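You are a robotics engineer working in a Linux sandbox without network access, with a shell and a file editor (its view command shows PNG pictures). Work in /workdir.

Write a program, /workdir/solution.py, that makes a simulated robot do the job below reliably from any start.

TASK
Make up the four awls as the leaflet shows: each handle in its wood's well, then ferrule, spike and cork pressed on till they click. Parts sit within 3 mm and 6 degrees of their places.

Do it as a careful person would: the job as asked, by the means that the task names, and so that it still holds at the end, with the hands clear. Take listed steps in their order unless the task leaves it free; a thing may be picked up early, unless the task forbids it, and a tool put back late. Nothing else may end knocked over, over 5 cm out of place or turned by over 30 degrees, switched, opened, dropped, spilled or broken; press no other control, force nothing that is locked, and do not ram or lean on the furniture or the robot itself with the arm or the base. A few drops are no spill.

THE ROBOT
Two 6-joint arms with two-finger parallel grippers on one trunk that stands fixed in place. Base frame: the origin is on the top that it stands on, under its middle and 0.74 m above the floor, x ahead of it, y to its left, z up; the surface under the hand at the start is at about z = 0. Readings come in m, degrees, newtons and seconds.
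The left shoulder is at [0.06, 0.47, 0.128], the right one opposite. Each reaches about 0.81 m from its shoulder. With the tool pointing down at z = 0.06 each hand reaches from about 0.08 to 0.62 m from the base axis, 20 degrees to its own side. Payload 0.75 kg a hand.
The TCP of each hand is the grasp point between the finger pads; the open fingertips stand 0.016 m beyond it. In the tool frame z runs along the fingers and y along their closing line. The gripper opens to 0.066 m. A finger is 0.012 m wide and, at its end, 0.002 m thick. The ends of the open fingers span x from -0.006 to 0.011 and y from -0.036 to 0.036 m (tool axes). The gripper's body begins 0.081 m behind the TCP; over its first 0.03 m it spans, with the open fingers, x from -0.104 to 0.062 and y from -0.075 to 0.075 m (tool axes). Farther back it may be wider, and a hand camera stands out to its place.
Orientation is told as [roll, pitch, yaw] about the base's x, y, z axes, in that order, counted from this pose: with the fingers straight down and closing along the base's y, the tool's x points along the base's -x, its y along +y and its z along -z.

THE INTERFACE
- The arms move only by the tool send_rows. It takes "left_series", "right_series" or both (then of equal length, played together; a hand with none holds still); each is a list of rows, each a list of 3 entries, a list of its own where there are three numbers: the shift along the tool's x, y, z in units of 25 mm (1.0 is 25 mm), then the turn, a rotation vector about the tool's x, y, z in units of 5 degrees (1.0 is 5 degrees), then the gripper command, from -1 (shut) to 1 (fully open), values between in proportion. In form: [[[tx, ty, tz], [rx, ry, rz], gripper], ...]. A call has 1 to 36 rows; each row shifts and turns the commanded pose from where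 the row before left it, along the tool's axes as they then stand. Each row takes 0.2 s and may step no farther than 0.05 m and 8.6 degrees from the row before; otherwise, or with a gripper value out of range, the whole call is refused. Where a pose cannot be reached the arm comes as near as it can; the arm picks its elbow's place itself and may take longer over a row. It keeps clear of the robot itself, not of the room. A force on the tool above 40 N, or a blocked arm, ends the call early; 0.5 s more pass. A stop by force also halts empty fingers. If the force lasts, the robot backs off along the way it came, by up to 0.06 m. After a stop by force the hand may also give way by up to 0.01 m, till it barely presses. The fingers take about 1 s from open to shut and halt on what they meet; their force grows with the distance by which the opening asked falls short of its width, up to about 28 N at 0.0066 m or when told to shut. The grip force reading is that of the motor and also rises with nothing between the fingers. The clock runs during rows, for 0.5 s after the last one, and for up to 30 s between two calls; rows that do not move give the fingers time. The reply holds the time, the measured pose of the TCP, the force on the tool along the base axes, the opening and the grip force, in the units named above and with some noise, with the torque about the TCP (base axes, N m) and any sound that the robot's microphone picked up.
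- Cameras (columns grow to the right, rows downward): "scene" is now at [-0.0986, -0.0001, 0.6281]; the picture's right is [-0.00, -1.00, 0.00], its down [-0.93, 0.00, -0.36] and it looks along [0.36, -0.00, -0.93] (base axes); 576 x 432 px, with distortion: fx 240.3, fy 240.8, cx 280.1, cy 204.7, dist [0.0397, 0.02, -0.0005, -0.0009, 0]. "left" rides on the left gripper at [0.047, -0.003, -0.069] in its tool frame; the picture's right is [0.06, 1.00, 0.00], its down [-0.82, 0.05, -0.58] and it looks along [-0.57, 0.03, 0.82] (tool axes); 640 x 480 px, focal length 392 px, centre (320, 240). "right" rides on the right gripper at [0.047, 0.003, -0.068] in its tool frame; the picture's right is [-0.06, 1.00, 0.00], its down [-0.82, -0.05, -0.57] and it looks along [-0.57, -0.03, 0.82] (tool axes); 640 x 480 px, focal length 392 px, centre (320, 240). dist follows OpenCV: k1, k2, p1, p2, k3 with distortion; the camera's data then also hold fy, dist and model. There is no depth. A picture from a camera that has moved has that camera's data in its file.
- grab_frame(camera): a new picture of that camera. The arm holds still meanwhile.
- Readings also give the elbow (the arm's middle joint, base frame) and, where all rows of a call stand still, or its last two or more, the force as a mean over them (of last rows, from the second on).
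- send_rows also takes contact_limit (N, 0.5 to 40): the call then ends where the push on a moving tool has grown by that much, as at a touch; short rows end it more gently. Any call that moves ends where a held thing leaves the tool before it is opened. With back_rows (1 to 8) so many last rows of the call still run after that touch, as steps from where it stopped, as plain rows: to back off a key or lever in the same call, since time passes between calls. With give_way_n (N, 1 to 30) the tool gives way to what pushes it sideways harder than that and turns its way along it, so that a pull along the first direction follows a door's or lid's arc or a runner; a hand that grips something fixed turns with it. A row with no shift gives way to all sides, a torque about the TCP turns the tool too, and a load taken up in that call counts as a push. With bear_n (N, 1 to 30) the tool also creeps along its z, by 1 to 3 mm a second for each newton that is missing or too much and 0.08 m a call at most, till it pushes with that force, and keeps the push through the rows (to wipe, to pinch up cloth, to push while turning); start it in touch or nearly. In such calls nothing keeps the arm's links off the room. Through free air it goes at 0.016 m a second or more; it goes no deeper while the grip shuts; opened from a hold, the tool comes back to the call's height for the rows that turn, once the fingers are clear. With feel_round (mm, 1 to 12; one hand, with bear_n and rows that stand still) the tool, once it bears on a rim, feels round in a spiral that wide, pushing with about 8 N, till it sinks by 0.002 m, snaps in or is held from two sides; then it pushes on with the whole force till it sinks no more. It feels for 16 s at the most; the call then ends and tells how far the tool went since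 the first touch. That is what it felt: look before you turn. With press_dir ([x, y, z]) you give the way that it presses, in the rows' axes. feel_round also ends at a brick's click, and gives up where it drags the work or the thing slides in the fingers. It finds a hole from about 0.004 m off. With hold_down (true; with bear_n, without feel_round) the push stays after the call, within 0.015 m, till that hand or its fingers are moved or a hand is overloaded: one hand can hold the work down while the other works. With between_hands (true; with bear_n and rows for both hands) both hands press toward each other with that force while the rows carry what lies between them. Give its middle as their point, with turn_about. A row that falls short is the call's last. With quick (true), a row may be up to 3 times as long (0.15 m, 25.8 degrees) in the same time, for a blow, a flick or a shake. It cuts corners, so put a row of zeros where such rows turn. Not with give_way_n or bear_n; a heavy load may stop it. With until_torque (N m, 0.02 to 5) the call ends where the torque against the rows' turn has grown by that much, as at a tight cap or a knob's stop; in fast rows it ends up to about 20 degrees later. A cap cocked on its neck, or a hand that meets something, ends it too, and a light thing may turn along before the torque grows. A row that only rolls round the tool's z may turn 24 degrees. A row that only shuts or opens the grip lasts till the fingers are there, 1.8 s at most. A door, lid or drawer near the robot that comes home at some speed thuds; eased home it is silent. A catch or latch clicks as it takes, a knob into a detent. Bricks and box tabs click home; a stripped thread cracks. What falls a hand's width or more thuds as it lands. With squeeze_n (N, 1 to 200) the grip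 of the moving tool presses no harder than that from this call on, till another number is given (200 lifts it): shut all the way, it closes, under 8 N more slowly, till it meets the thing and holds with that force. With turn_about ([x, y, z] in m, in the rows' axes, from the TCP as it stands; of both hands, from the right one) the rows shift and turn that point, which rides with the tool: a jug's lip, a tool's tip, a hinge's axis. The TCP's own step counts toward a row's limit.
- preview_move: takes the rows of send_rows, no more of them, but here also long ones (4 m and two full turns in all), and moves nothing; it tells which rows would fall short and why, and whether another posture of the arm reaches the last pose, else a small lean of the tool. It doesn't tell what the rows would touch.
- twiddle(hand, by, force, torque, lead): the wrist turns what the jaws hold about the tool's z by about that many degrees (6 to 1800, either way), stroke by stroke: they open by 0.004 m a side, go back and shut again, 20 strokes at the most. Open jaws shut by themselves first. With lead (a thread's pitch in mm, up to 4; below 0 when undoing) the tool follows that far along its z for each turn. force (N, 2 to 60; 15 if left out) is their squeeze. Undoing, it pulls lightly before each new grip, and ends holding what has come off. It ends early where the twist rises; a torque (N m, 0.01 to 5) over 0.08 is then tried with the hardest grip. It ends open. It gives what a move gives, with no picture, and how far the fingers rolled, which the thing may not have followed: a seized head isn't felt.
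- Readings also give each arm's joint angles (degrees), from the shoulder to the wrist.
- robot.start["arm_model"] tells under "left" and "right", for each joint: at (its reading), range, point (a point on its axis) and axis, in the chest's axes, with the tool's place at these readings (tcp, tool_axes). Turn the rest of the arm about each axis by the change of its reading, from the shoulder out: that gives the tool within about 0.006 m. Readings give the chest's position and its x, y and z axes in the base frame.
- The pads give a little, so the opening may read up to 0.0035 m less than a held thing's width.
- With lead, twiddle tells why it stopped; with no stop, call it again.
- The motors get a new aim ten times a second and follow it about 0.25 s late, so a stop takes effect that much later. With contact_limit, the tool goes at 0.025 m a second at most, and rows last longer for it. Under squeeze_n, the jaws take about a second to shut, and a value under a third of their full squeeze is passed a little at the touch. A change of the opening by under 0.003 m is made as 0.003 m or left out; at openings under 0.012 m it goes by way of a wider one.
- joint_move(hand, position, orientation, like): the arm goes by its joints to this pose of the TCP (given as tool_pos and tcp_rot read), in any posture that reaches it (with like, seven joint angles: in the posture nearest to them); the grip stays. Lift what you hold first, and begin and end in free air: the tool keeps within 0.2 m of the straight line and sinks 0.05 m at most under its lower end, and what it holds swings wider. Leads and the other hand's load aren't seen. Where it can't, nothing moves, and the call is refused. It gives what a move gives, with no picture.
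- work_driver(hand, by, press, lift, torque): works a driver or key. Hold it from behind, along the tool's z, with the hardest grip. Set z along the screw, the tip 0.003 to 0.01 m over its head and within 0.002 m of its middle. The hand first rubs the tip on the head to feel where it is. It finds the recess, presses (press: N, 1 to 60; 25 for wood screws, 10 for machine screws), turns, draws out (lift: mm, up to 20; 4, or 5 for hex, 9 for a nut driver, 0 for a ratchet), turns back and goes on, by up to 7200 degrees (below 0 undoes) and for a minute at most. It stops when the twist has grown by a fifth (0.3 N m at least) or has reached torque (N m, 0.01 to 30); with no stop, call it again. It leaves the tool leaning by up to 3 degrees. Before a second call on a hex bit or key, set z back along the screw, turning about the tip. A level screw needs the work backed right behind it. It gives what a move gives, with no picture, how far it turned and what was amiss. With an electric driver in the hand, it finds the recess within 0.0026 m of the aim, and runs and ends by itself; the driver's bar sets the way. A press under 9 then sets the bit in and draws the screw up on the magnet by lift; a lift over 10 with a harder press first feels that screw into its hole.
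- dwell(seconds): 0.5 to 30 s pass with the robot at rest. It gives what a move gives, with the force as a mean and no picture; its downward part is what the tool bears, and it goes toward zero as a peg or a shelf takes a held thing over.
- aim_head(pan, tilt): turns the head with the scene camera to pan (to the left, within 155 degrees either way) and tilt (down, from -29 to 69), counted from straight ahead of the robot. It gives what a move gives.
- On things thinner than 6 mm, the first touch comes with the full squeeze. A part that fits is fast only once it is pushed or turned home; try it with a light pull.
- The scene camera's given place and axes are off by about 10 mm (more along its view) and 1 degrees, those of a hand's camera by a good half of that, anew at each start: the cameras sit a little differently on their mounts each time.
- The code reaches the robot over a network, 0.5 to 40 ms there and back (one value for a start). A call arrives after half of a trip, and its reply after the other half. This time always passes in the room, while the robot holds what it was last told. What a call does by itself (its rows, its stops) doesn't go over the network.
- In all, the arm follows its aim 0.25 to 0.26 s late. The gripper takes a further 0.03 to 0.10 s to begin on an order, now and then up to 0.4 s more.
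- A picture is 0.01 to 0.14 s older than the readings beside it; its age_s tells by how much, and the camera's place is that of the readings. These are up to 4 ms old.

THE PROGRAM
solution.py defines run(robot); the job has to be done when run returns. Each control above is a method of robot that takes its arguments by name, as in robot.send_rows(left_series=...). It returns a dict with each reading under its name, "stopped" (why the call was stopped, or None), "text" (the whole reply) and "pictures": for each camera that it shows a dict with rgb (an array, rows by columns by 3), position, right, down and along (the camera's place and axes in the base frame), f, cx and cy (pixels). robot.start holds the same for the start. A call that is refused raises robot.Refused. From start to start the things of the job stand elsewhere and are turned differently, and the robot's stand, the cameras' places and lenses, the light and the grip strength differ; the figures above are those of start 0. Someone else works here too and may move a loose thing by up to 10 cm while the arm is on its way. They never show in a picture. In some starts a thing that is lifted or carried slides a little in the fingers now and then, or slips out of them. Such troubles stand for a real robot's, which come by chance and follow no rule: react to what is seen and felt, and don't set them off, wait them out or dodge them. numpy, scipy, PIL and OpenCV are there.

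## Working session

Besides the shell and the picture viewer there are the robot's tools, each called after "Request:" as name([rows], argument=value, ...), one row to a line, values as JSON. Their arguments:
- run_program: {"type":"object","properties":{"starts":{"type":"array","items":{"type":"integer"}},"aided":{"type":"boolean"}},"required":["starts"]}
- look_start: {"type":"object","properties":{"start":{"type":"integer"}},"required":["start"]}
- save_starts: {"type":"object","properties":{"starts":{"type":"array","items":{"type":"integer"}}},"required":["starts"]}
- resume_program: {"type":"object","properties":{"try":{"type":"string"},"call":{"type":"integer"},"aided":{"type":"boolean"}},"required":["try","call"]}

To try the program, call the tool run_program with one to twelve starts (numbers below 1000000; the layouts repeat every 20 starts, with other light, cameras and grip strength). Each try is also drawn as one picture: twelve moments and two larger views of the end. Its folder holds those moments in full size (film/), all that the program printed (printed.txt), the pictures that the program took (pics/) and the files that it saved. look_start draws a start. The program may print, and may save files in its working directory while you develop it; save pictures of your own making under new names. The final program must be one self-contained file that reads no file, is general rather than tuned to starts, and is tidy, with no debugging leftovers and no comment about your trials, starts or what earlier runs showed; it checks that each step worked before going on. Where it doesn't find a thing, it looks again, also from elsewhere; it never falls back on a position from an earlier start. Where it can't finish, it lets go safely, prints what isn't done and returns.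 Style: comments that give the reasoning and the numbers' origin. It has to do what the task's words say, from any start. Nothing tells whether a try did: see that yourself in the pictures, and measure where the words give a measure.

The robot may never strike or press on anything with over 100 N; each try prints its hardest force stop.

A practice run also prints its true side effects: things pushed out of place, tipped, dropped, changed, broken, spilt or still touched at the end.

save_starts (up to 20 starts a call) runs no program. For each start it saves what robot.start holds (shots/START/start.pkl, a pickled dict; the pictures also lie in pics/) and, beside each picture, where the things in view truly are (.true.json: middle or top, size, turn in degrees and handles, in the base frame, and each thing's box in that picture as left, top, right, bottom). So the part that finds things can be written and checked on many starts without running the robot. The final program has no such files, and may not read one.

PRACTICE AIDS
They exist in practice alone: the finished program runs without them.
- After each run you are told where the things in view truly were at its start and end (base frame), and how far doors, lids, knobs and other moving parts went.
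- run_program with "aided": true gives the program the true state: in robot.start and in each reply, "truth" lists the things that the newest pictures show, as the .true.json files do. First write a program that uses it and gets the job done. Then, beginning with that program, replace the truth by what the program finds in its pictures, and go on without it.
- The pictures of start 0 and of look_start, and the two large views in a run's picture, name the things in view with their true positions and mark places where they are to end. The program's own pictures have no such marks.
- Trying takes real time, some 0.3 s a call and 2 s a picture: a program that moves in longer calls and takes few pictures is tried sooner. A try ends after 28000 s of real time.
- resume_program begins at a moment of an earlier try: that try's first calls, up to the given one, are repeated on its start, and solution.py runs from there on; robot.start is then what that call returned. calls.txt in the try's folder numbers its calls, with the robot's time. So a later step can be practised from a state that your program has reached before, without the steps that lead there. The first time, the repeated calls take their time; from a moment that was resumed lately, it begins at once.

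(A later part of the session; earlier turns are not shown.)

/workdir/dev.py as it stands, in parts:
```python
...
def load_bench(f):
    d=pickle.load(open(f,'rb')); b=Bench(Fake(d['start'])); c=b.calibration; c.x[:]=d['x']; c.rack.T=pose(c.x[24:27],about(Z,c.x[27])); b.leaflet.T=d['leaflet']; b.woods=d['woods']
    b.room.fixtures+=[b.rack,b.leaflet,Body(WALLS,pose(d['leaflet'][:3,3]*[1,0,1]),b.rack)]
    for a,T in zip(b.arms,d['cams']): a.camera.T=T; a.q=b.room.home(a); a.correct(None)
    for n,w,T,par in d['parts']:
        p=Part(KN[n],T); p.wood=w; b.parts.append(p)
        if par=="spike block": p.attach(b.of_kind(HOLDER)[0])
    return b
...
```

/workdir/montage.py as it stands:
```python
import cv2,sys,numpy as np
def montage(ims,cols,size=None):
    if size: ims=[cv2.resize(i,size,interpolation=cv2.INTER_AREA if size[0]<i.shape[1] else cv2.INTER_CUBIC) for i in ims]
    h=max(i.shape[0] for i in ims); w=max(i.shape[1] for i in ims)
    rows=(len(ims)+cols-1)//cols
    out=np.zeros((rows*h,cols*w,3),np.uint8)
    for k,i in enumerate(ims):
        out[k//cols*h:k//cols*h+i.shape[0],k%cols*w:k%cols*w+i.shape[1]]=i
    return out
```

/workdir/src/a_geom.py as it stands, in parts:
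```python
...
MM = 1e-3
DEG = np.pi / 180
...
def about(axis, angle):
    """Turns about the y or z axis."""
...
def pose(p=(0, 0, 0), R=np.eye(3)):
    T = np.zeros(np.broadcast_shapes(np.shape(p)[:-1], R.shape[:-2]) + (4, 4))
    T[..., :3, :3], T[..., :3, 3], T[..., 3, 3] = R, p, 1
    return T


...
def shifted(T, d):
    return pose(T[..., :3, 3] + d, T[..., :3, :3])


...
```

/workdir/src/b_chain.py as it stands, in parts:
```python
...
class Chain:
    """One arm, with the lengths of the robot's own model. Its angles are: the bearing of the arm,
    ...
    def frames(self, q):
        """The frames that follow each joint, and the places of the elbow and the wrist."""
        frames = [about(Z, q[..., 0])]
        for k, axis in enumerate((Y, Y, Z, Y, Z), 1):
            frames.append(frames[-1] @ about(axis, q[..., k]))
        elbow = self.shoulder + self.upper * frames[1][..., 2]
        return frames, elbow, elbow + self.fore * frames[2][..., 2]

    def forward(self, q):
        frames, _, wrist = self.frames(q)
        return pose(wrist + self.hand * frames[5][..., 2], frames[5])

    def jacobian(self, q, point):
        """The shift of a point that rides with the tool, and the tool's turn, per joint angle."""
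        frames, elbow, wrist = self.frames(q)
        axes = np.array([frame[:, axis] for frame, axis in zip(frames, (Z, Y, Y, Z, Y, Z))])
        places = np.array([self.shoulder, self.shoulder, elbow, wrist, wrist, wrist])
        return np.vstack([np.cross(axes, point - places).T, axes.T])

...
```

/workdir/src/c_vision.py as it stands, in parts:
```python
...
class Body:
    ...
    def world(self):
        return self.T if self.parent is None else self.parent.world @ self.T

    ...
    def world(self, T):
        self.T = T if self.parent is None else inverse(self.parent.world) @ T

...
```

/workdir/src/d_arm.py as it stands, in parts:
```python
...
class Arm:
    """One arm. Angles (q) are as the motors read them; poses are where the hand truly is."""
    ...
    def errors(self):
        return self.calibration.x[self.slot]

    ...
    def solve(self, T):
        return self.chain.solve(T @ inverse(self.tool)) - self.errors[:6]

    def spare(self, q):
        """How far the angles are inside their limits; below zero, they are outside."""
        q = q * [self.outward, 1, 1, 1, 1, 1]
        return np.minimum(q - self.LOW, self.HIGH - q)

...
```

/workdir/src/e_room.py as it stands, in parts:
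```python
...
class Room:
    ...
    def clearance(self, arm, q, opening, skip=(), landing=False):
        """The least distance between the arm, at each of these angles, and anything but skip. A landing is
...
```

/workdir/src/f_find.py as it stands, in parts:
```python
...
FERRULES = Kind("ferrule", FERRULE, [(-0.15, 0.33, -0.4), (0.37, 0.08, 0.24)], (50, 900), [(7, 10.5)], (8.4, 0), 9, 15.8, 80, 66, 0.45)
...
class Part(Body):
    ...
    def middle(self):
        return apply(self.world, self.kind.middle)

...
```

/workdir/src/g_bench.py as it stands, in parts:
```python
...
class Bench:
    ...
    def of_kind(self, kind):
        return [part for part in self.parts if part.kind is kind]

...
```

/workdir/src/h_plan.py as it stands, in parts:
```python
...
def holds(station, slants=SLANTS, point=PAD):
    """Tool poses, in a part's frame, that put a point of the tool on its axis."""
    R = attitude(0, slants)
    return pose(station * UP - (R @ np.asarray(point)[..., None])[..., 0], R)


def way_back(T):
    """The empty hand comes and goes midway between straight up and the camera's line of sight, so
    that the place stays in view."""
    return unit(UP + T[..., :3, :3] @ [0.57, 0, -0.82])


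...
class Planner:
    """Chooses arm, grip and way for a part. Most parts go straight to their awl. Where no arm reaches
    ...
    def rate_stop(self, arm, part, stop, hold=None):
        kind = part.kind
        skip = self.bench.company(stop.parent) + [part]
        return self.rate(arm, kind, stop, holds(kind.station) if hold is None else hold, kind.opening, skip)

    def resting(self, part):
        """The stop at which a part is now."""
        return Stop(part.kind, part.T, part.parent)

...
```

View /workdir/v/m.png

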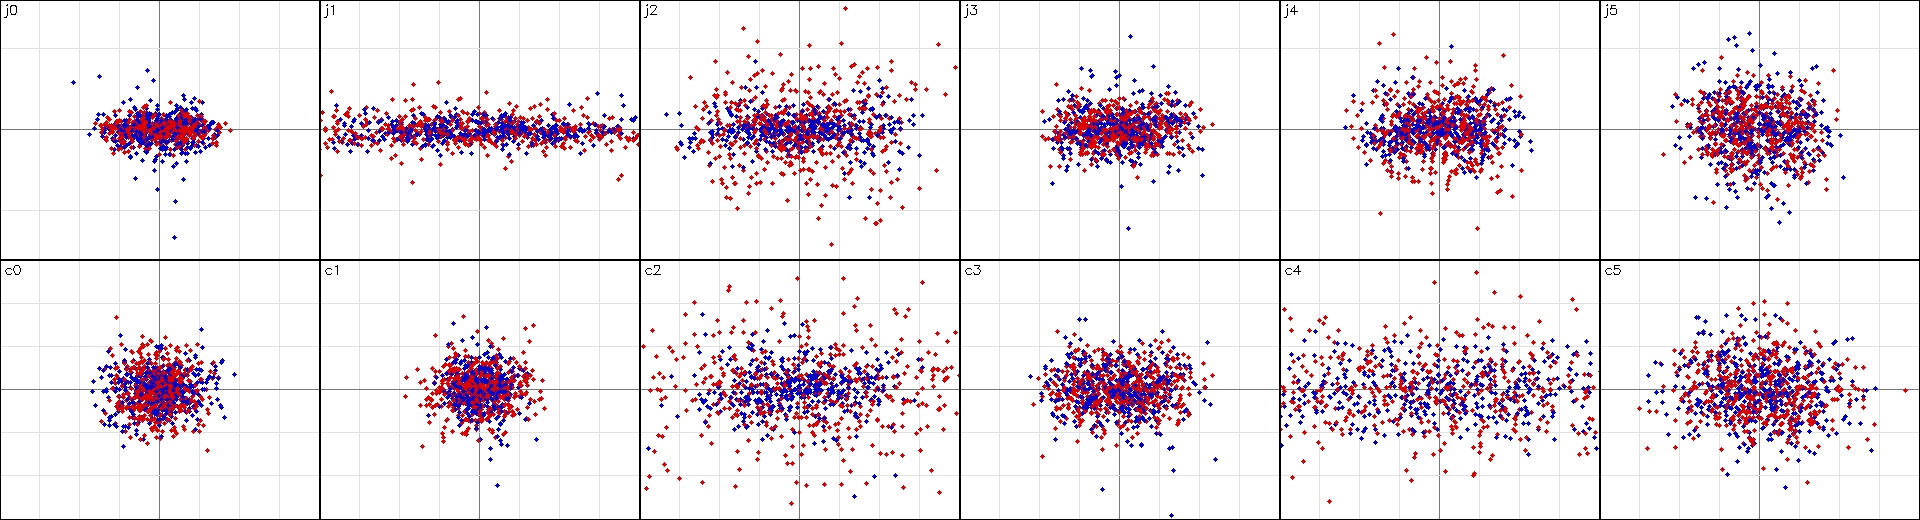

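```bash
cd /workdir && cat > t_j5.py <<'E'
from dev import *
from scipy.optimize import least_squares
from scipy.stats import norm
st=pickle.load(open('shots/0/start.pkl','rb')); CH={s:Chain(st['arm_model'][s],np.array(st['chest position'])) for s in ('left','right')}
np.set_printoptions(precision=3)
def feats(ch,q):
    fr,el,wr=ch.frames(q); T=ch.forward(q)
    F=np.array([ch.jacobian(q,p)[2]*m for p,m in ((el,[1,1,0,0,0,0]),(wr,[1,1,1,0,0,0]),(wr+T[:3,2]*.1,1),(wr+T[:3,2]*.1+T[:3,0]*.05,1))])
    F[3]-=F[2]
    return -F.T, np.linalg.inv(ch.jacobian(q,T[:3,3]))
S=[]
for s in (14,5,17):
  D=pickle.load(open(f'runs/026_start{s}/data.pkl','rb'))
  for side in ('left','right'):
    d=[e for e in D if e['side']==side and e['mode']==0]; ch=CH[side]
    q0,q1,cmd=[np.array([e[k] for e in d]) for k in ('q0','q1','cmd')]
    F,Ji=map(np.array,zip(*[feats(ch,q) for q in q0])); Rt=ch.forward(q0)[:,:3,:3]
    S.append((s,side,(cmd-q0)/DEG,(q1-q0)/DEG,F,Ji,Rt))
def model(p,o,e):
    _,_,u,y,F,Ji,Rt=e
    g=F@p[:4]/Arm.STIFFNESS/DEG
    sig=np.sqrt((Ji**2)@np.r_[[.5e-3]*3,[.1*DEG]*3]**2)/DEG
    f=np.abs(p[4:10])+np.r_[0,p[10:13],p[12],0]*np.abs(g)
    off=np.einsum('nij,nj->ni',Ji,np.c_[np.tile(o[:3]*MM,(len(u),1)),Rt@o[3:]*DEG])/DEG
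    v=u+g+off; v[:,5]+=p[13]
    sp=lambda x:x*norm.cdf(x/sig)+sig*norm.pdf(x/sig)
    return (sp(v-f)-sp(-v-f)-y)/np.sqrt(sig**2+.05**2)
p0=np.r_[5,5,5,0,.1,.3,.2,.1,.1,.1,.5,.1,.1,0.2]
for e in S:
    r=least_squares(lambda x:model(x[:14],x[14:],e).ravel(),np.r_[p0,np.zeros(6)]); print(e[:2],r.x[:14],'\n      off',r.x[14:],'rms',r.fun.reshape(-1,6).std(0))
r=least_squares(lambda x:np.concatenate([model(x[:14],x[14+6*i:20+6*i],e).ravel() for i,e in enumerate(S)]),np.r_[p0,np.zeros(36)])
print(r.x[:14]); print(r.x[14:].reshape(6,6)); print(r.fun.reshape(-1,6).std(0))
E
python t_j5.py
```

```text
(14, 'left') [ 12.191   4.540   2.361  -0.564   0.083   0.298   1.377   0.061   0.132   0.000   0.580  -2.035   0.254 -15.441] 
      off [ 0.236 -0.043 -0.464 -0.025  0.034 15.669] rms [0.650 0.591 0.700 0.916 0.859 1.026]
(14, 'right') [  9.090   4.077   3.545   0.822   0.104   0.640   0.657   0.058   0.175   0.060   0.445  -0.616  -0.123 -33.870] 
      off [ 0.919  1.546 -0.314 -0.005  0.072 34.118] rms [0.729 0.698 0.878 0.953 0.817 1.066]
(5, 'left') [  12.554    3.354    4.338    0.380    0.087    0.497    0.730    0.064    0.172    0.004    0.472   -0.593   -0.088 -440.970] 
      off [  0.414  -0.268  -0.032  -0.071  -0.022 441.196] rms [0.620 0.488 0.619 0.908 0.740 1.011]
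(5, 'right') [ 10.655   4.540   3.391  -0.614   0.094   0.486   0.695   0.069   0.014   0.033   0.472  -0.536   0.581 680.984] 
      off [   0.400    0.448   -0.004    0.002   -0.037 -680.791] rms [0.518 0.572 0.602 0.951 0.909 1.149]
(17, 'left') [  6.518   6.669   3.234  -1.415   0.115   0.565  -2.192   0.074   0.064   0.040   0.418   3.185   0.187 247.121] 
      off [   0.302   -0.199   -0.406   -0.005   -0.063 -246.927] rms [0.810 0.589 2.017 0.858 0.902 1.128]
(17, 'right') [  8.373   4.289   3.726   0.989   0.089   0.524   0.740   0.063   0.091   0.015   0.447  -0.738   0.161 222.932] 
      off [   1.178    0.864    0.063    0.032    0.045 -222.736] rms [0.801 0.655 0.892 0.833 0.938 1.155]
[ 10.531   4.325   3.203   0.066   0.095   0.583   0.610   0.064   0.106   0.022   0.405  -0.474   0.230 241.570]
[[   0.218    0.024   -0.176   -0.024    0.031 -241.342]
 [   0.933    1.524   -0.327    0.001    0.059 -241.322]
 [   0.445   -0.321   -0.149   -0.072   -0.034 -241.343]
 [   0.409    0.489   -0.120    0.003   -0.015 -241.378]
 [   0.458   -0.421   -0.182    0.003   -0.004 -241.381]
 [   1.136    0.831    0.009    0.028    0.036 -241.369]]
[0.708 0.668 0.803 0.950 0.905 1.097]
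```

```bash
cd /workdir && grep -E "new |forget|plan " runs/025_start3/printed.txt | awk -F'[][]' '$2<=330' | cut -c1-150; python - <<'E'
from t_plan import *
b=load_bench('runs/025_start3/bench.pkl')
for p in b.parts: print(p.kind.name,p.middle/MM,p.upright)
E
```

```text
[44] new handle PURPLEHEART [335.7  26.6  42.7] True [  1.0   1.0   1.0 225.0   0.8]
[44] new cork None [370.8 -68.2   8.3] False [  0.9   1.0   1.0 104.0   0.9]
[44] new cork None [130.7  91.6   8.3] False [  0.9   1.0   1.0 105.0   1.0]
[44] new cork None [ 237.2 -123.1    8.3] False [  0.9   1.0   0.9 148.0   0.8]
[44] new ferrule None [147.0 -17.2   7.0] True [  1.0   1.0   0.9 112.0   0.8]
[47] new handle PADAUK [279.0 429.1  42.7] True [  1.0   1.0   1.0 207.0   0.9]
[47] new handle BLACKWOOD [254.1 302.0  42.7] True [  0.8   1.0   0.9 204.0   0.8]
[47] new ferrule None [336.2 423.2   7.0] True [  1.0   1.0   1.0 120.0   0.9]
[50] new spike block None [ 358.1 -185.4   13.8] True [  0.7   1.0   1.0 138.0   1.0]
[50] new cork None [ 173.8 -278.7    8.3] False [ 0.9  1.0  1.0 96.0  1.0]
[53] new ferrule None [ 29.9 226.7   7.0] True [  1.0   1.0   1.0 116.0   0.9]
[61] new ferrule None [339.0 180.5   7.0] True [  0.9   1.0   0.9 121.0   0.8]
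[71] new handle BOXWOOD [362.9 344.1  42.7] True [  0.9   1.0   0.9 182.0   0.8]
[71] plan handle [255.0 301.1  42.7] left 0.00 [0.0 0.0 0.0]
[92] plan handle [279.5 428.5  42.7] left 0.05 [0.0 0.0 0.0]
[118] plan handle [362.9 344.1  42.7] left 0.07 [0.0 0.0 0.1]
[142] plan handle [336.2  22.4  42.7] right 0.19 [ 0.0 10.0  0.0]
[189] plan ferrule [334.3 424.5   7.0] left 0.00 [0.0 0.0 0.0]
[209] press plan left 0.05 0.00
[209] press plan right 1.23 30.00
[226] plan ferrule [338.8 181.1   7.0] left 0.50 [ 0.0 10.0  0.4]
[252] press plan left 0.07 0.00
[252] press plan right 2.28 40.00
[270] plan ferrule [ 29.7 226.8   7.0] left 1.89 [  0.0 -35.0   0.8]
[298] press plan left 0.41 -10.00
[298] press plan right 0.73 15.00
[314] plan spike [ 375.3 -130.1   53.6] left 2.32 [ 0.0 35.0  1.3]
handle [264.52  -9.01  52.18] True
cork [367.53 -69.44   8.28] False
cork [126.25  89.50   8.28] False
cork [ 234.11 -123.55    8.28] False
ferrule [144.33 -18.81   7.00] True
handle [264.76  54.97  52.24] True
handle [265.73 183.01  52.29] True
ferrule [266.48 116.56  84.16] True
spike block [ 352.23 -184.88   13.75] True
spike [266.13 182.71 113.53] True
spike [266.75 117.92 112.51] True
cork [ 171.34 -279.15    8.28] False
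ferrule [264.81  55.60  83.25] True
ferrule [265.14 183.82  84.35] True
handle [266.08 118.03  52.11] True
```

```bash
cd /workdir && python - <<'E'
from t_plan import *
b=load_bench('runs/025_start3/bench.pkl')
f=[p for p in b.of_kind(FERRULES) if p.middle[2]<.02][0]
P=Planner(b)
for arm in b.arms:
    print(arm.side,arm.errors[:6]/DEG)
    c,T=P.rate_stop(arm,f,P.resting(f)); print(c)
    T=f.world@pose(R=about(Z,np.radians(np.arange(0,360,10))))@holds(0.009,np.radians(np.arange(-60,61,10)))[:,None]
    q=arm.solve(T); sp=arm.spare(q)
    q2=arm.solve(shifted(T,0.09*way_back(T))); sp2=arm.spare(q2)
    ok=(sp.min(-1)>0); ok2=ok&(sp2.min(-1)>0); print(ok.sum(1),ok2.sum(1))
    for i,j in zip(*np.nonzero(ok2)): print(-60+10*i,j*10,q[i,j]/DEG,b.room.clearance(arm,np.array([q[i,j],q2[i,j]]),0.03,[f],True)/MM)
E
```

```text
left [ 0.48 -0.15  0.34 -2.75 -0.42  0.51]
[ inf  inf  inf  inf  inf  inf  inf  inf  inf  inf  inf  inf  inf  inf  inf  inf  inf  inf  inf  inf  inf  inf  inf  inf 2.45 3.16  inf  inf  inf  inf  inf  inf  inf  inf  inf  inf  inf
  inf  inf  inf  inf]
[ 9  9 10 12  8  0  0  0  6 11 10 10  9] [ 9  9  9 11  6  0  0  0  6  9  8  9  8]
-60 0 [-61.65  69.31  45.41 -47.61 100.19 -54.23] [-52.80  -3.01]
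-60 10 [-60.24  63.17  58.05 -51.64  90.23 -53.72] [-52.70 -12.62]
-60 20 [-59.27  57.82  69.12 -56.80  80.86 -52.99] [-57.09 -18.78]
-60 30 [-58.84  53.03  79.13 -63.25  71.94 -51.70] [-57.55 -34.21]
-60 40 [-59.10  48.73  88.21 -71.32  63.46 -49.54] [-58.09 -31.05]
-60 50 [-60.18  44.91  96.37 -81.47  55.55 -46.17] [-53.47 -30.22]
-60 60 [-62.25  41.62 103.52 -94.29  48.40 -41.19] [-42.16 -32.40]
-60 70 [ -65.43   38.92  109.46 -110.36   42.30  -34.13] [-42.16 -24.85]
-60 80 [ -69.74   36.91  113.96 -130.01   37.61  -24.73] [-42.16  -6.87]
-50 0 [-63.52  63.92  49.92 -40.44  93.68 -55.13] [-50.09   3.98]
-50 10 [-62.35  58.55  60.65 -44.38  84.32 -56.89] [-50.17  -4.53]
-50 20 [-61.59  53.69  70.35 -48.99  75.21 -58.36] [-55.04  -9.98]
-50 30 [-61.36  49.23  79.21 -54.45  66.26 -59.41] [-57.16 -26.67]
-50 40 [-61.75  45.16  87.30 -61.01  57.44 -59.87] [-55.98 -25.77]
-50 50 [-62.87  41.49  94.55 -69.04  48.74 -59.49] [-51.56 -24.62]
-50 60 [-64.84  38.29 100.86 -79.15  40.21 -57.79] [-30.87 -27.05]
-50 70 [-67.72  35.63 106.07 -92.37  31.98 -53.81] [-31.60 -15.86]
-50 80 [ -71.47   33.63  109.98 -110.76   24.39  -45.46] [-18.19   1.56]
-40 0 [-65.94  59.00  54.11 -33.15  87.19 -57.31] [-48.55  14.71]
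-40 10 [-65.04  54.50  62.85 -36.56  78.81 -61.27] [-48.48   7.57]
-40 20 [-64.53  50.29  70.96 -40.20  70.45 -65.07] [-49.12   2.73]
-40 30 [-64.48  46.36  78.45 -44.15  62.05 -68.78] [-46.97 -19.63]
-40 40 [-64.98  42.74  85.30 -48.44  53.58 -72.44] [-48.10 -14.94]
-40 50 [-66.08  39.46  91.43 -53.09  45.02 -76.16] [-48.61 -13.79]
-40 60 [-67.86  36.59  96.73 -58.06  36.34 -80.05] [-30.87 -16.23]
-40 70 [-70.31  34.22 101.05 -63.14  27.53 -84.33] [-24.85 -15.81]
-40 350 [-67.16  63.87  44.58 -29.93  95.65 -53.16] [-46.27  18.50]
-30 0 [-68.88  54.68  57.93 -25.44  80.95 -60.85] [-45.55  28.98]
-30 10 [-68.27  51.14  64.62 -27.96  74.00 -66.90] [-45.50  21.71]
-30 20 [-67.99  47.75  70.95 -30.35  66.93 -73.04] [-43.62   2.73]
-30 30 [-68.09  44.56  76.86 -32.53  59.78 -79.43] [-37.47  10.33]
-30 40 [-68.63  41.59  82.28 -34.37  52.57 -86.32] [-38.26  16.66]
-30 50 [-69.62  38.91  87.12 -35.59  45.36 -94.04] [-43.17  18.20]
-30 60 [ -71.09   36.58   91.27  -35.65   38.25 -103.18] [-27.11  14.92]
-30 70 [ -73.02   34.66   94.63  -33.61   31.43 -114.70] [-13.69   6.90]
-30 330 [-72.25  65.97  36.16 -17.07 100.85 -41.92] [-24.35  40.96]
-30 340 [-70.91  62.10  43.68 -20.02  94.40 -48.47] [-38.61  35.75]
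-30 350 [-69.77  58.34  50.94 -22.79  87.76 -54.75] [-43.78  32.21]
-20 0 [-72.29  51.08  61.33 -17.00  75.26 -65.84] [-32.05  45.03]
-20 10 [-71.95  48.60  65.90 -18.47  70.19 -73.77] [-32.01  29.50]
-20 20 [-71.86  46.19  70.32 -19.59  65.02 -81.95] [-30.73  27.57]
-20 30 [-72.04  43.90  74.48 -20.27  59.81 -90.56] [-28.24  28.32]
-20 40 [-72.51  41.77  78.30 -20.36  54.68 -99.80] [-19.33  10.18]
-20 350 [-72.86  53.56  56.70 -15.25  80.14 -58.04] [-30.84  49.07]
20 170 [-73.70  52.62  57.83 -15.28  79.58 121.23] [ 1.29 49.79]
20 180 [-73.20  50.42  61.91 -16.97  74.94 113.27] [ 5.67 45.39]
20 190 [-72.91  48.22  65.96 -18.35  70.10 105.18] [ 5.89 29.51]
20 200 [-72.84  46.07  69.89 -19.36  65.13  96.83] [10.84 22.60]
20 210 [-73.02  44.01  73.62 -19.89  60.14  88.07] [ 3.82 33.30]
20 220 [-73.45  42.09  77.05 -19.81  55.21  78.71] [-10.03  17.46]
30 170 [-70.51  57.21  52.19 -22.89  87.21 124.68] [-9.21 36.92]
30 180 [-69.69  53.83  58.60 -25.48  80.62 118.38] [-7.34 30.03]
30 190 [-69.14  50.54  64.79 -27.92  73.86 112.13] [-6.24 29.50]
30 200 [-68.90  47.38  70.68 -30.16  66.96 105.78] [-9.49  2.73]
30 210 [-69.02  44.38  76.19 -32.15  59.95  99.15] [-15.80   6.38]
30 220 [-69.54  41.59  81.26 -33.71  52.90  92.00] [-21.99  12.70]
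30 230 [-70.47  39.07  85.77 -34.56  45.85  83.98] [-7.39 14.24]
30 240 [-71.84  36.88  89.65 -34.19  38.93  74.53] [-3.61 10.96]
30 250 [-73.62  35.09  92.79 -31.68  32.36  62.71] [-5.53  2.94]
40 180 [-66.63  57.99  54.87 -33.26  86.88 122.03] [-28.79  19.82]
40 190 [-65.79  53.71  63.14 -36.59  78.66 117.85] [-28.87  20.16]
40 200 [-65.33  49.68  70.84 -40.10  70.41 113.81] [-31.75   2.73]
40 210 [-65.32  45.91  77.98 -43.83  62.09 109.84] [-37.33 -24.03]
40 220 [-65.81  42.41  84.52 -47.80  53.68 105.84] [-23.80 -18.44]
40 230 [-66.89  39.25  90.36 -51.97  45.16 101.69] [-19.21 -17.07]
40 240 [-68.58  36.49  95.41 -56.21  36.52  97.18] [-23.46 -19.98]
40 250 [-70.91  34.20  99.53 -60.12  27.76  91.90] [-10.32 -15.82]
50 180 [-64.08  62.78  50.76 -40.57  93.42 124.30] [-46.05   6.15]
50 190 [-62.97  57.60  61.04 -44.46  84.17 122.31] [-46.12   6.09]
50 200 [-62.26  52.88  70.38 -48.96  75.13 120.61] [-48.53  -4.95]
50 210 [-62.06  48.52  78.95 -54.23  66.20 119.30] [-41.47 -26.68]
50 220 [-62.47  44.53  86.77 -60.50  57.35 118.52] [-33.70 -38.53]
50 230 [-63.58  40.93  93.78 -68.10  48.57 118.48] [-37.34 -37.16]
50 240 [-65.50  37.77  99.88 -77.57  39.89 119.62] [-27.21 -40.04]
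50 250 [-68.27  35.16 104.90 -89.90  31.39 122.88] [-14.35 -15.86]
50 260 [ -71.85   33.18  108.68 -107.24   23.38  130.42] [-14.35   0.87]
60 190 [-60.72  62.09  58.52 -51.76  90.11 125.56] [-52.70  -5.13]
60 200 [-59.79  56.84  69.30 -56.83  80.77 126.07] [-50.05 -12.19]
60 210 [-59.39  52.11  79.07 -63.13  71.82 127.14] [-49.39 -26.68]
60 220 [-59.67  47.83  87.95 -70.98  63.26 129.03] [-50.09 -42.45]
60 230 [-60.75  44.02  95.92 -80.83  55.19 132.08] [-51.83 -44.00]
60 240 [-62.79  40.72 102.90 -93.26  47.76 136.74] [-30.87 -43.27]
60 250 [ -65.88   38.00  108.71 -108.98   41.27  143.58] [-21.66 -18.65]
60 260 [ -70.06   35.96  113.10 -128.53   36.10  153.12] [-16.42  -6.87]
right [-0.36 -0.76  0.67 -0.33  2.54 -0.28]
[ inf  inf  inf  inf  inf  inf  inf  inf  inf  inf  inf  inf  inf 3.65 1.35 2.00 2.81  inf  inf  inf  inf  inf  inf 2.06 2.59 1.90 2.08 2.21 1.40 1.88 2.28  inf  inf  inf  inf  inf  inf
  inf  inf  inf  inf]
[11 11 12 12 11  0  0  0 10 12 13 11 10] [11 11 11 12  9  0  0  0 10 11 10 10  9]
-60 0 [59.44 63.45 58.26 48.91 94.73 47.71] [-52.80  -3.01]
-60 10 [ 61.44  68.89  47.07  44.91 103.78  47.04] [-52.70 -12.62]
-60 270 [ 72.43  32.68 124.64 154.79  36.76  11.57] [-42.16  38.45]
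-60 280 [ 66.57  33.99 121.55 133.01  39.12  21.07] [-42.16  34.38]
-60 290 [ 61.96  36.02 116.84 113.85  43.01  29.33] [-42.16  26.22]
-60 300 [ 58.72  38.69 110.82  97.84  48.28  35.93] [-42.16  21.50]
-60 310 [ 56.76  41.88 103.77  84.86  54.63  40.82] [-42.16  18.75]
-60 320 [55.88 45.51 95.91 74.45 61.78 44.19] [-42.16  12.73]
-60 330 [55.87 49.51 87.38 66.07 69.49 46.34] [-42.16  12.07]
-60 340 [56.55 53.83 78.26 59.26 77.60 47.51] [-43.59   7.82]
-60 350 [57.78 58.47 68.58 53.63 86.03 47.92] [-49.77   1.68]
-50 0 [61.40 58.17 62.12 42.59 87.88 49.48] [-50.09   3.98]
-50 10 [63.13 62.88 52.72 38.51 96.17 46.91] [-50.17  -4.53]
-50 20 [ 65.13  67.87  42.73  34.69 104.55  43.85] [-55.04  -9.98]
-50 280 [ 68.68  29.89 117.82 117.61  24.93  38.70] [-18.19  37.79]
-50 290 [ 64.64  31.99 113.75  98.78  31.68  46.93] [-21.49  35.68]
-50 300 [ 61.68  34.70 108.49  84.73  39.16  51.35] [-25.67  40.79]
-50 310 [ 59.76  37.88 102.28  73.85  47.01  53.52] [-28.24  38.09]
-50 320 [58.77 41.43 95.30 65.19 55.04 54.26] [-27.62  31.95]
-50 330 [58.57 45.28 87.71 58.10 63.18 54.03] [-25.85  21.67]
-50 340 [59.02 49.37 79.61 52.17 71.38 53.08] [-42.61  13.69]
-50 350 [60.00 53.67 71.07 47.07 79.61 51.54] [-52.80   8.26]
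-40 0 [63.94 53.28 65.81 35.97 81.06 52.43] [-48.55  14.71]
-40 10 [65.35 57.21 58.22 32.25 88.35 48.11] [-48.48   7.57]
-40 20 [67.03 61.16 50.52 28.56 95.42 43.36] [-49.12   2.73]
-40 30 [ 68.91  65.10  42.81  24.78 102.19  38.09] [-46.97 -19.63]
-40 290 [ 67.67  29.97 109.09  72.61  25.27  75.07] [-5.27 26.90]
-40 300 [ 65.11  32.42 104.74  65.34  33.78  72.62] [-8.92 40.68]
-40 310 [63.34 35.30 99.56 59.02 42.08 69.80] [-11.11  48.69]
-40 320 [62.31 38.52 93.68 53.44 50.20 66.75] [-10.59  38.34]
-40 330 [61.95 41.98 87.26 48.47 58.14 63.51] [-24.35  29.75]
-40 340 [62.16 45.63 80.41 43.97 65.94 60.07] [-41.71  23.06]
-40 350 [62.85 49.41 73.23 39.84 73.58 56.40] [-46.27  18.50]
-30 0 [67.05 48.94 69.26 28.75 74.52 56.72] [-45.55  28.98]
-30 10 [68.10 52.02 63.49 25.75 80.53 50.73] [-45.50  21.71]
-30 20 [69.40 55.01 57.84 22.64 86.17 44.52] [-43.62   2.73]
-30 30 [70.89 57.84 52.45 19.37 91.36 38.02] [-37.47  10.33]
-30 40 [72.54 60.41 47.51 15.90 95.97 31.14] [-38.26  16.66]
-30 290 [ 70.82  29.94 103.09  42.11  26.91 106.98] [12.24 22.02]
-30 300 [68.78 31.92 99.75 42.80 33.91 96.52] [10.41 26.27]
-30 310 [67.29 34.27 95.71 41.68 41.00 88.19] [ 3.92 37.21]
-30 320 [66.33 36.90 91.10 39.66 48.02 81.05] [-8.18 46.32]
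-30 330 [65.88 39.75 86.04 37.19 54.93 74.60] [-24.35  40.96]
-30 340 [65.88 42.75 80.64 34.49 61.67 68.52] [-38.61  35.75]
-30 350 [66.29 45.83 75.01 31.66 68.21 62.62] [-43.78  32.21]
-20 0 [70.70 45.29 72.38 20.61 68.53 62.53] [-32.05  45.03]
-20 10 [71.38 47.45 68.46 18.60 72.95 54.94] [-32.01  29.50]
-20 20 [72.26 49.50 64.71 16.38 77.02 47.36] [-30.73  27.57]
-20 300 [ 72.47  33.11  93.68  23.60  39.34 116.52] [4.24 6.80]
-20 310 [ 71.38  34.77  90.87  25.00  44.04 105.45] [ 5.42 15.65]
-20 320 [70.61 36.66 87.64 25.31 48.98 95.58] [-8.18 32.76]
-20 330 [70.18 38.71 84.08 24.84 53.99 86.59] [-20.35  45.89]
-20 340 [70.07 40.87 80.29 23.81 58.98 78.22] [-28.42  51.49]
-20 350 [70.25 43.08 76.36 22.36 63.86 70.25] [-30.84  49.07]
20 120 [ 73.72  33.38  92.42  21.08  39.73 -60.19] [-2.21 11.96]
20 130 [ 72.68  34.79  90.04  22.92  43.98 -71.66] [-7.76 20.62]
20 140 [ 71.92  36.41  87.28  23.67  48.51 -81.96] [-8.18 37.74]
20 150 [ 71.45  38.19  84.21  23.59  53.18 -91.38] [-5.30 36.57]
20 160 [  71.26   40.08   80.92   22.89   57.85 -100.16] [ 4.48 45.49]
20 170 [  71.33   42.03   77.48   21.73   62.45 -108.49] [ 1.29 49.79]
20 180 [  71.65   43.99   73.99   20.20   66.88 -116.53] [ 5.67 45.39]
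20 190 [  72.18   45.90   70.55   18.37   71.06 -124.41] [ 5.89 29.51]
20 200 [  72.91   47.72   67.25   16.31   74.93 -132.22] [10.84 22.60]
20 210 [  73.80   49.40   64.18   14.04   78.41 -140.03] [ 3.82 33.30]
30 110 [ 72.00  30.00 101.70  37.83  27.04 -67.86] [12.24 26.90]
30 120 [ 70.05  31.76  98.75  39.77  33.61 -79.49] [ 2.30 32.58]
30 130 [ 68.58  33.89  95.13  39.58  40.38 -88.74] [ 2.67 45.26]
30 140 [ 67.58  36.30  90.96  38.22  47.16 -96.58] [-8.18 44.65]
30 150 [  67.05   38.92   86.35   36.22   53.85 -103.60] [-21.37  27.14]
30 160 [  66.95   41.69   81.42   33.86   60.40 -110.13] [-15.35  31.58]
30 170 [  67.24   44.54   76.26   31.27   66.75 -116.42] [-9.21 36.92]
30 180 [  67.86   47.42   70.98   28.53   72.86 -122.62] [-7.34 30.03]
30 190 [  68.77   50.27   65.70   25.66   78.68 -128.88] [-6.24 29.50]
30 200 [  69.92   53.03   60.54   22.63   84.12 -135.31] [-9.49  2.73]
30 210 [  71.27   55.62   55.65   19.44   89.11 -141.98] [-15.80   6.38]
40 110 [ 68.87  29.52 108.03  68.42  24.14 -99.63] [13.38 26.90]
40 120 [  66.35   31.80  104.06   62.76   32.65 -103.66] [ 9.54 40.36]
40 130 [  64.55   34.51   99.26   57.41   40.93 -107.48] [ 2.93 40.36]
40 140 [  63.45   37.56   93.79   52.44   49.01 -111.23] [-9.68 40.36]
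40 150 [  62.98   40.85   87.78   47.85   56.90 -115.00] [-24.35  24.48]
40 160 [  63.07   44.32   81.34   43.61   64.60 -118.86] [-36.93  16.54]
40 170 [  63.63   47.92   74.60   39.64   72.13 -122.88] [-31.50  20.99]
40 180 [  64.58   51.59   67.63   35.87   79.46 -127.14] [-28.79  19.82]
40 190 [  65.86   55.30   60.54   32.20   86.57 -131.72] [-28.87  20.16]
40 200 [  67.41   58.99   53.41   28.53   93.40 -136.69] [-31.75   2.73]
50 100 [  69.74   29.00  116.83  115.34   22.37 -137.84] [ 0.56 37.79]
50 110 [  65.79   31.00  113.09   96.83   29.63 -129.81] [ 6.82 36.86]
50 120 [  62.81   33.61  108.18   83.36   37.47 -125.97] [ 5.76 35.13]
50 130 [  60.82   36.70  102.31   72.99   45.53 -124.40] [-8.35 35.13]
50 140 [  59.73   40.15   95.68   64.67   53.68 -124.15] [-14.35  35.13]
50 150 [  59.42   43.90   88.43   57.81   61.85 -124.80] [-25.85  22.56]
50 160 [  59.74   47.87   80.70   52.01   70.04 -126.10] [-42.61   3.07]
50 170 [  60.59   52.03   72.55   46.99   78.20 -127.94] [-48.33   4.43]
50 180 [  61.87   56.35   64.03   42.52   86.35 -130.28] [-46.05   6.15]
50 190 [  63.49   60.84   55.15   38.42   94.47 -133.11] [-46.12   6.09]
60 100 [  67.57   32.51  121.06  132.99   36.28 -157.49] [-14.78  39.11]
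60 110 [  62.98   34.53  116.64  113.52   40.68 -148.83] [-11.90  33.21]
60 120 [  59.69   37.19  110.91   97.50   46.38 -142.29] [-11.90  29.63]
60 130 [  57.63   40.37  104.15   84.62   53.04 -137.67] [-11.90  29.63]
60 140 [  56.63   43.97   96.56   74.31   60.37 -134.61] [-13.68  29.00]
60 150 [  56.50   47.92   88.31   66.01   68.17 -132.76] [-29.85  21.50]
60 160 [  57.07   52.17   79.50   59.23   76.30 -131.87] [-43.59   1.16]
60 170 [  58.19   56.71   70.15   53.59   84.69 -131.72] [-49.77 -12.09]
60 180 [  59.75   61.55   60.24   48.82   93.30 -132.20] [-52.80  -3.89]
```

```bash
cd /workdir && ls -la . src && wc -l src/*.py && cat mk.sh && cat src/a_*.py src/b_*.py
```

```text
.:
total 400
drwxr-xr-x 10 agent agent   4096 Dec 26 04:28 .
drwxr-xr-x 22 root  root    4096 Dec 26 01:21 ..
drwxr-xr-x  2 agent agent   4096 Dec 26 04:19 __pycache__
-rw-r--r--  1 agent agent  47290 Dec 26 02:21 allT.pkl
-rw-r--r--  1 agent agent    828 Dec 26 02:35 an.py
-rw-r--r--  1 agent agent  77897 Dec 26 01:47 calfits.pkl
-rw-r--r--  1 agent agent   3008 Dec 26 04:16 dev.py
-rw-r--r--  1 agent agent   1994 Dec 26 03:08 devhook.py
-rw-r--r--  1 agent agent   3721 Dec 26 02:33 e1.py
-rw-r--r--  1 agent agent   3437 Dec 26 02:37 e2.py
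-rw-r--r--  1 agent agent   3850 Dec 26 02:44 e3.py
-rw-r--r--  1 agent agent    506 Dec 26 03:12 e4.py
-rw-r--r--  1 agent agent    320 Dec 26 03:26 e5.py
-rw-r--r--  1 agent agent   1774 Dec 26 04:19 e6.py
-rw-r--r--  1 agent agent   2225 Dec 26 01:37 fing.pkl
-rw-r--r--  1 agent agent    301 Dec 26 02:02 heard.py
-rw-r--r--  1 agent agent   1435 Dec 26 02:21 map.py
-rwxr-xr-x  1 agent agent    119 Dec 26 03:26 mk.sh
-rw-r--r--  1 agent agent    449 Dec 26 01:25 montage.py
drwxr-xr-x  3 agent agent   4096 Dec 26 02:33 old
drwxr-xr-x  2 agent agent   4096 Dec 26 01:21 pics
-rw-r--r--  1 agent agent    938 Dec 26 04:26 plot.py
-rw-r--r--  1 agent agent    851 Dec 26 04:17 pv.py
-rw-r--r--  1 agent agent   3938 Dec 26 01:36 rackfit.pkl
-rw-r--r--  1 agent agent    922 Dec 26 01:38 racks.pkl
drwxr-xr-x 48 agent agent   4096 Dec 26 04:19 runs
-rw-r--r--  1 agent agent    348 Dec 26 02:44 sheet.py
drwxr-xr-x 22 agent agent   4096 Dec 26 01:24 shots
-rw-r--r--  1 agent agent 104145 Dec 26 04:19 solution.py
drwxr-xr-x  2 agent agent   4096 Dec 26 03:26 src
drwxr-xr-x  3 agent agent   4096 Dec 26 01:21 start0
-rw-r--r--  1 agent agent   1244 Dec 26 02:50 t_colour.py
-rw-r--r--  1 agent agent   2448 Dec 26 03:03 t_det.py
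-rw-r--r--  1 agent agent    985 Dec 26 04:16 t_h.py
-rw-r--r--  1 agent agent    549 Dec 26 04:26 t_j.py
-rw-r--r--  1 agent agent   1252 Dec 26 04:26 t_j2.py
-rw-r--r--  1 agent agent    761 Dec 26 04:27 t_j3.py
-rw-r--r--  1 agent agent   1622 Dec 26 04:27 t_j4.py
-rw-r--r--  1 agent agent   1775 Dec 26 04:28 t_j5.py
-rw-r--r--  1 agent agent   1606 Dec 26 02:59 t_label.py
-rw-r--r--  1 agent agent   1377 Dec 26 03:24 t_plan.py
-rw-r--r--  1 agent agent   1964 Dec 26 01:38 top0.py
-rw-r--r--  1 agent agent    697 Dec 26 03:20 top1.py
drwxr-xr-x  2 agent agent   4096 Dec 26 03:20 v
-rw-r--r--  1 agent agent   2056 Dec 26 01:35 vis0.py

src:
total 124
drwxr-xr-x  2 agent agent  4096 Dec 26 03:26 .
drwxr-xr-x 10 agent agent  4096 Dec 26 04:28 ..
-rw-r--r--  1 agent agent  2643 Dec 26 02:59 a_geom.py
-rw-r--r--  1 agent agent  2335 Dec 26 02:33 b_chain.py
-rw-r--r--  1 agent agent 21938 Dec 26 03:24 c_vision.py
-rw-r--r--  1 agent agent 12494 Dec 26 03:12 d_arm.py
-rw-r--r--  1 agent agent  7249 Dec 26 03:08 e_room.py
-rw-r--r--  1 agent agent 16116 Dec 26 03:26 f_find.py
-rw-r--r--  1 agent agent 14150 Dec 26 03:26 g_bench.py
-rw-r--r--  1 agent agent 10350 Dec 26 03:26 h_plan.py
-rw-r--r--  1 agent agent 13102 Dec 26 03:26 i_job.py
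    99 src/a_geom.py
    41 src/b_chain.py
   409 src/c_vision.py
   225 src/d_arm.py
   125 src/e_room.py
   266 src/f_find.py
   263 src/g_bench.py
   177 src/h_plan.py
   264 src/i_job.py
  1869 total
#!/bin/bash
cd /workdir && cat src/[a-i]_*.py devhook.py ${1:-e5.py} > solution.py && python -m py_compile solution.py
from collections import Counter, namedtuple
from itertools import permutations

import cv2
import numpy as np
from scipy.ndimage import gaussian_filter1d
from scipy.spatial import ConvexHull
from scipy.spatial.transform import Rotation

MM = 1e-3
DEG = np.pi / 180
UP = np.array([0.0, 0.0, 1.0])
Y, Z = 1, 2


class Setback(Exception):
    """A step did not go as meant; the caller looks again and tries anew."""


# ---------------------------------------------------------------- poses (4 x 4 matrices, or stacks of them)

def length(v):
    return np.linalg.norm(v, axis=-1)


def unit(v):
    return v / (length(v)[..., None] + 1e-12)


def turn(rotvec):
    return Rotation.from_rotvec(rotvec).as_matrix()


def about(axis, angle):
    """Turns about the y or z axis."""
    R = np.zeros(np.shape(angle) + (3, 3))
    i, j = (axis + 1) % 3, (axis + 2) % 3
    R[..., axis, axis] = 1
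    R[..., i, i] = R[..., j, j] = np.cos(angle)
    R[..., j, i], R[..., i, j] = np.sin(angle), -np.sin(angle)
    return R


def pose(p=(0, 0, 0), R=np.eye(3)):
    T = np.zeros(np.broadcast_shapes(np.shape(p)[:-1], R.shape[:-2]) + (4, 4))
    T[..., :3, :3], T[..., :3, 3], T[..., 3, 3] = R, p, 1
    return T


def inverse(T):
    back = np.swapaxes(T[..., :3, :3], -1, -2)
    return pose(-(back @ T[..., :3, 3:])[..., 0], back)


def apply(T, points):
    moved = np.asarray(points, float) @ np.swapaxes(T[..., :3, :3], -1, -2)
    return moved + (T[..., None, :3, 3] if T.ndim > 2 and np.ndim(points) > 1 else T[..., :3, 3])


def shifted(T, d):
    return pose(T[..., :3, 3] + d, T[..., :3, :3])


def nudged(T, twist):
    """T shifted by twist[:3] and turned about its own origin by twist[3:]."""
    return pose(T[:3, 3] + twist[:3], turn(twist[3:]) @ T[:3, :3])


def twist_to(A, B):
    """The twist with nudged(A, twist) == B."""
    return np.r_[B[:3, 3] - A[:3, 3], Rotation.from_matrix(B[:3, :3] @ A[:3, :3].T).as_rotvec()]


def angle_between(a, b):
    return np.arctan2(length(np.cross(a, b)), np.sum(a * b, -1))


def rotation_onto(a, b):
    """The least turn that takes the direction a to b."""
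    return turn(unit(np.cross(a, b)) * angle_between(a, b))


def nearest_rotation(M):
    u, _, vt = np.linalg.svd(M)
    return u @ vt


def heading(azimuth):
    return about(Z, azimuth)[..., 0]


def azimuth_of(v):
    return np.arctan2(v[..., 1], v[..., 0])


def attitude(azimuth, lean):
    """Tool axes with a level closing line. The camera looks toward the azimuth; a positive lean
    swings the fingers that way too, so that the camera hangs under the hand."""
    return about(Z, azimuth) @ about(Y, np.pi - np.asarray(lean))


# ---------------------------------------------------------------- kinematics

class Chain:
    """One arm, with the lengths of the robot's own model. Its angles are: the bearing of the arm,
    the upper arm's tilt from upright, the elbow's bend, and the wrist's roll, pitch and roll."""

    def __init__(self, model, chest):
        shoulder, elbow, wrist, tcp = np.array([*np.array(model["point"])[[1, 3, 5]], model["tcp"]]) + chest
        self.shoulder = shoulder
        self.upper, self.fore, self.hand = length(elbow - shoulder), length(wrist - elbow), length(tcp - wrist)

    def frames(self, q):
        """The frames that follow each joint, and the places of the elbow and the wrist."""
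        frames = [about(Z, q[..., 0])]
        for k, axis in enumerate((Y, Y, Z, Y, Z), 1):
            frames.append(frames[-1] @ about(axis, q[..., k]))
        elbow = self.shoulder + self.upper * frames[1][..., 2]
        return frames, elbow, elbow + self.fore * frames[2][..., 2]

    def forward(self, q):
        frames, _, wrist = self.frames(q)
        return pose(wrist + self.hand * frames[5][..., 2], frames[5])

    def jacobian(self, q, point):
        """The shift of a point that rides with the tool, and the tool's turn, per joint angle."""
        frames, elbow, wrist = self.frames(q)
        axes = np.array([frame[:, axis] for frame, axis in zip(frames, (Z, Y, Y, Z, Y, Z))])
        places = np.array([self.shoulder, self.shoulder, elbow, wrist, wrist, wrist])
        return np.vstack([np.cross(axes, point - places).T, axes.T])

    def solve(self, T):
        """The angles for a tool pose, elbow up and wrist pitched down. Out of reach, the elbow is straight."""
        to_wrist = T[..., :3, 3] - self.hand * T[..., :3, 2] - self.shoulder
        bend = np.arccos(np.clip((length(to_wrist) ** 2 - self.upper ** 2 - self.fore ** 2) / (2 * self.upper * self.fore), -1, 1))
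        tilt = angle_between(to_wrist, UP) - np.arctan2(self.fore * np.sin(bend), self.upper + self.fore * np.cos(bend))
        bearing = azimuth_of(to_wrist)
        R = np.swapaxes(about(Z, bearing) @ about(Y, tilt + bend), -1, -2) @ T[..., :3, :3]
        return np.stack([bearing, tilt, bend, azimuth_of(R[..., 2]), np.arccos(np.clip(R[..., 2, 2], -1, 1)),
                         np.arctan2(R[..., 2, 1], -R[..., 2, 0])], -1)
```

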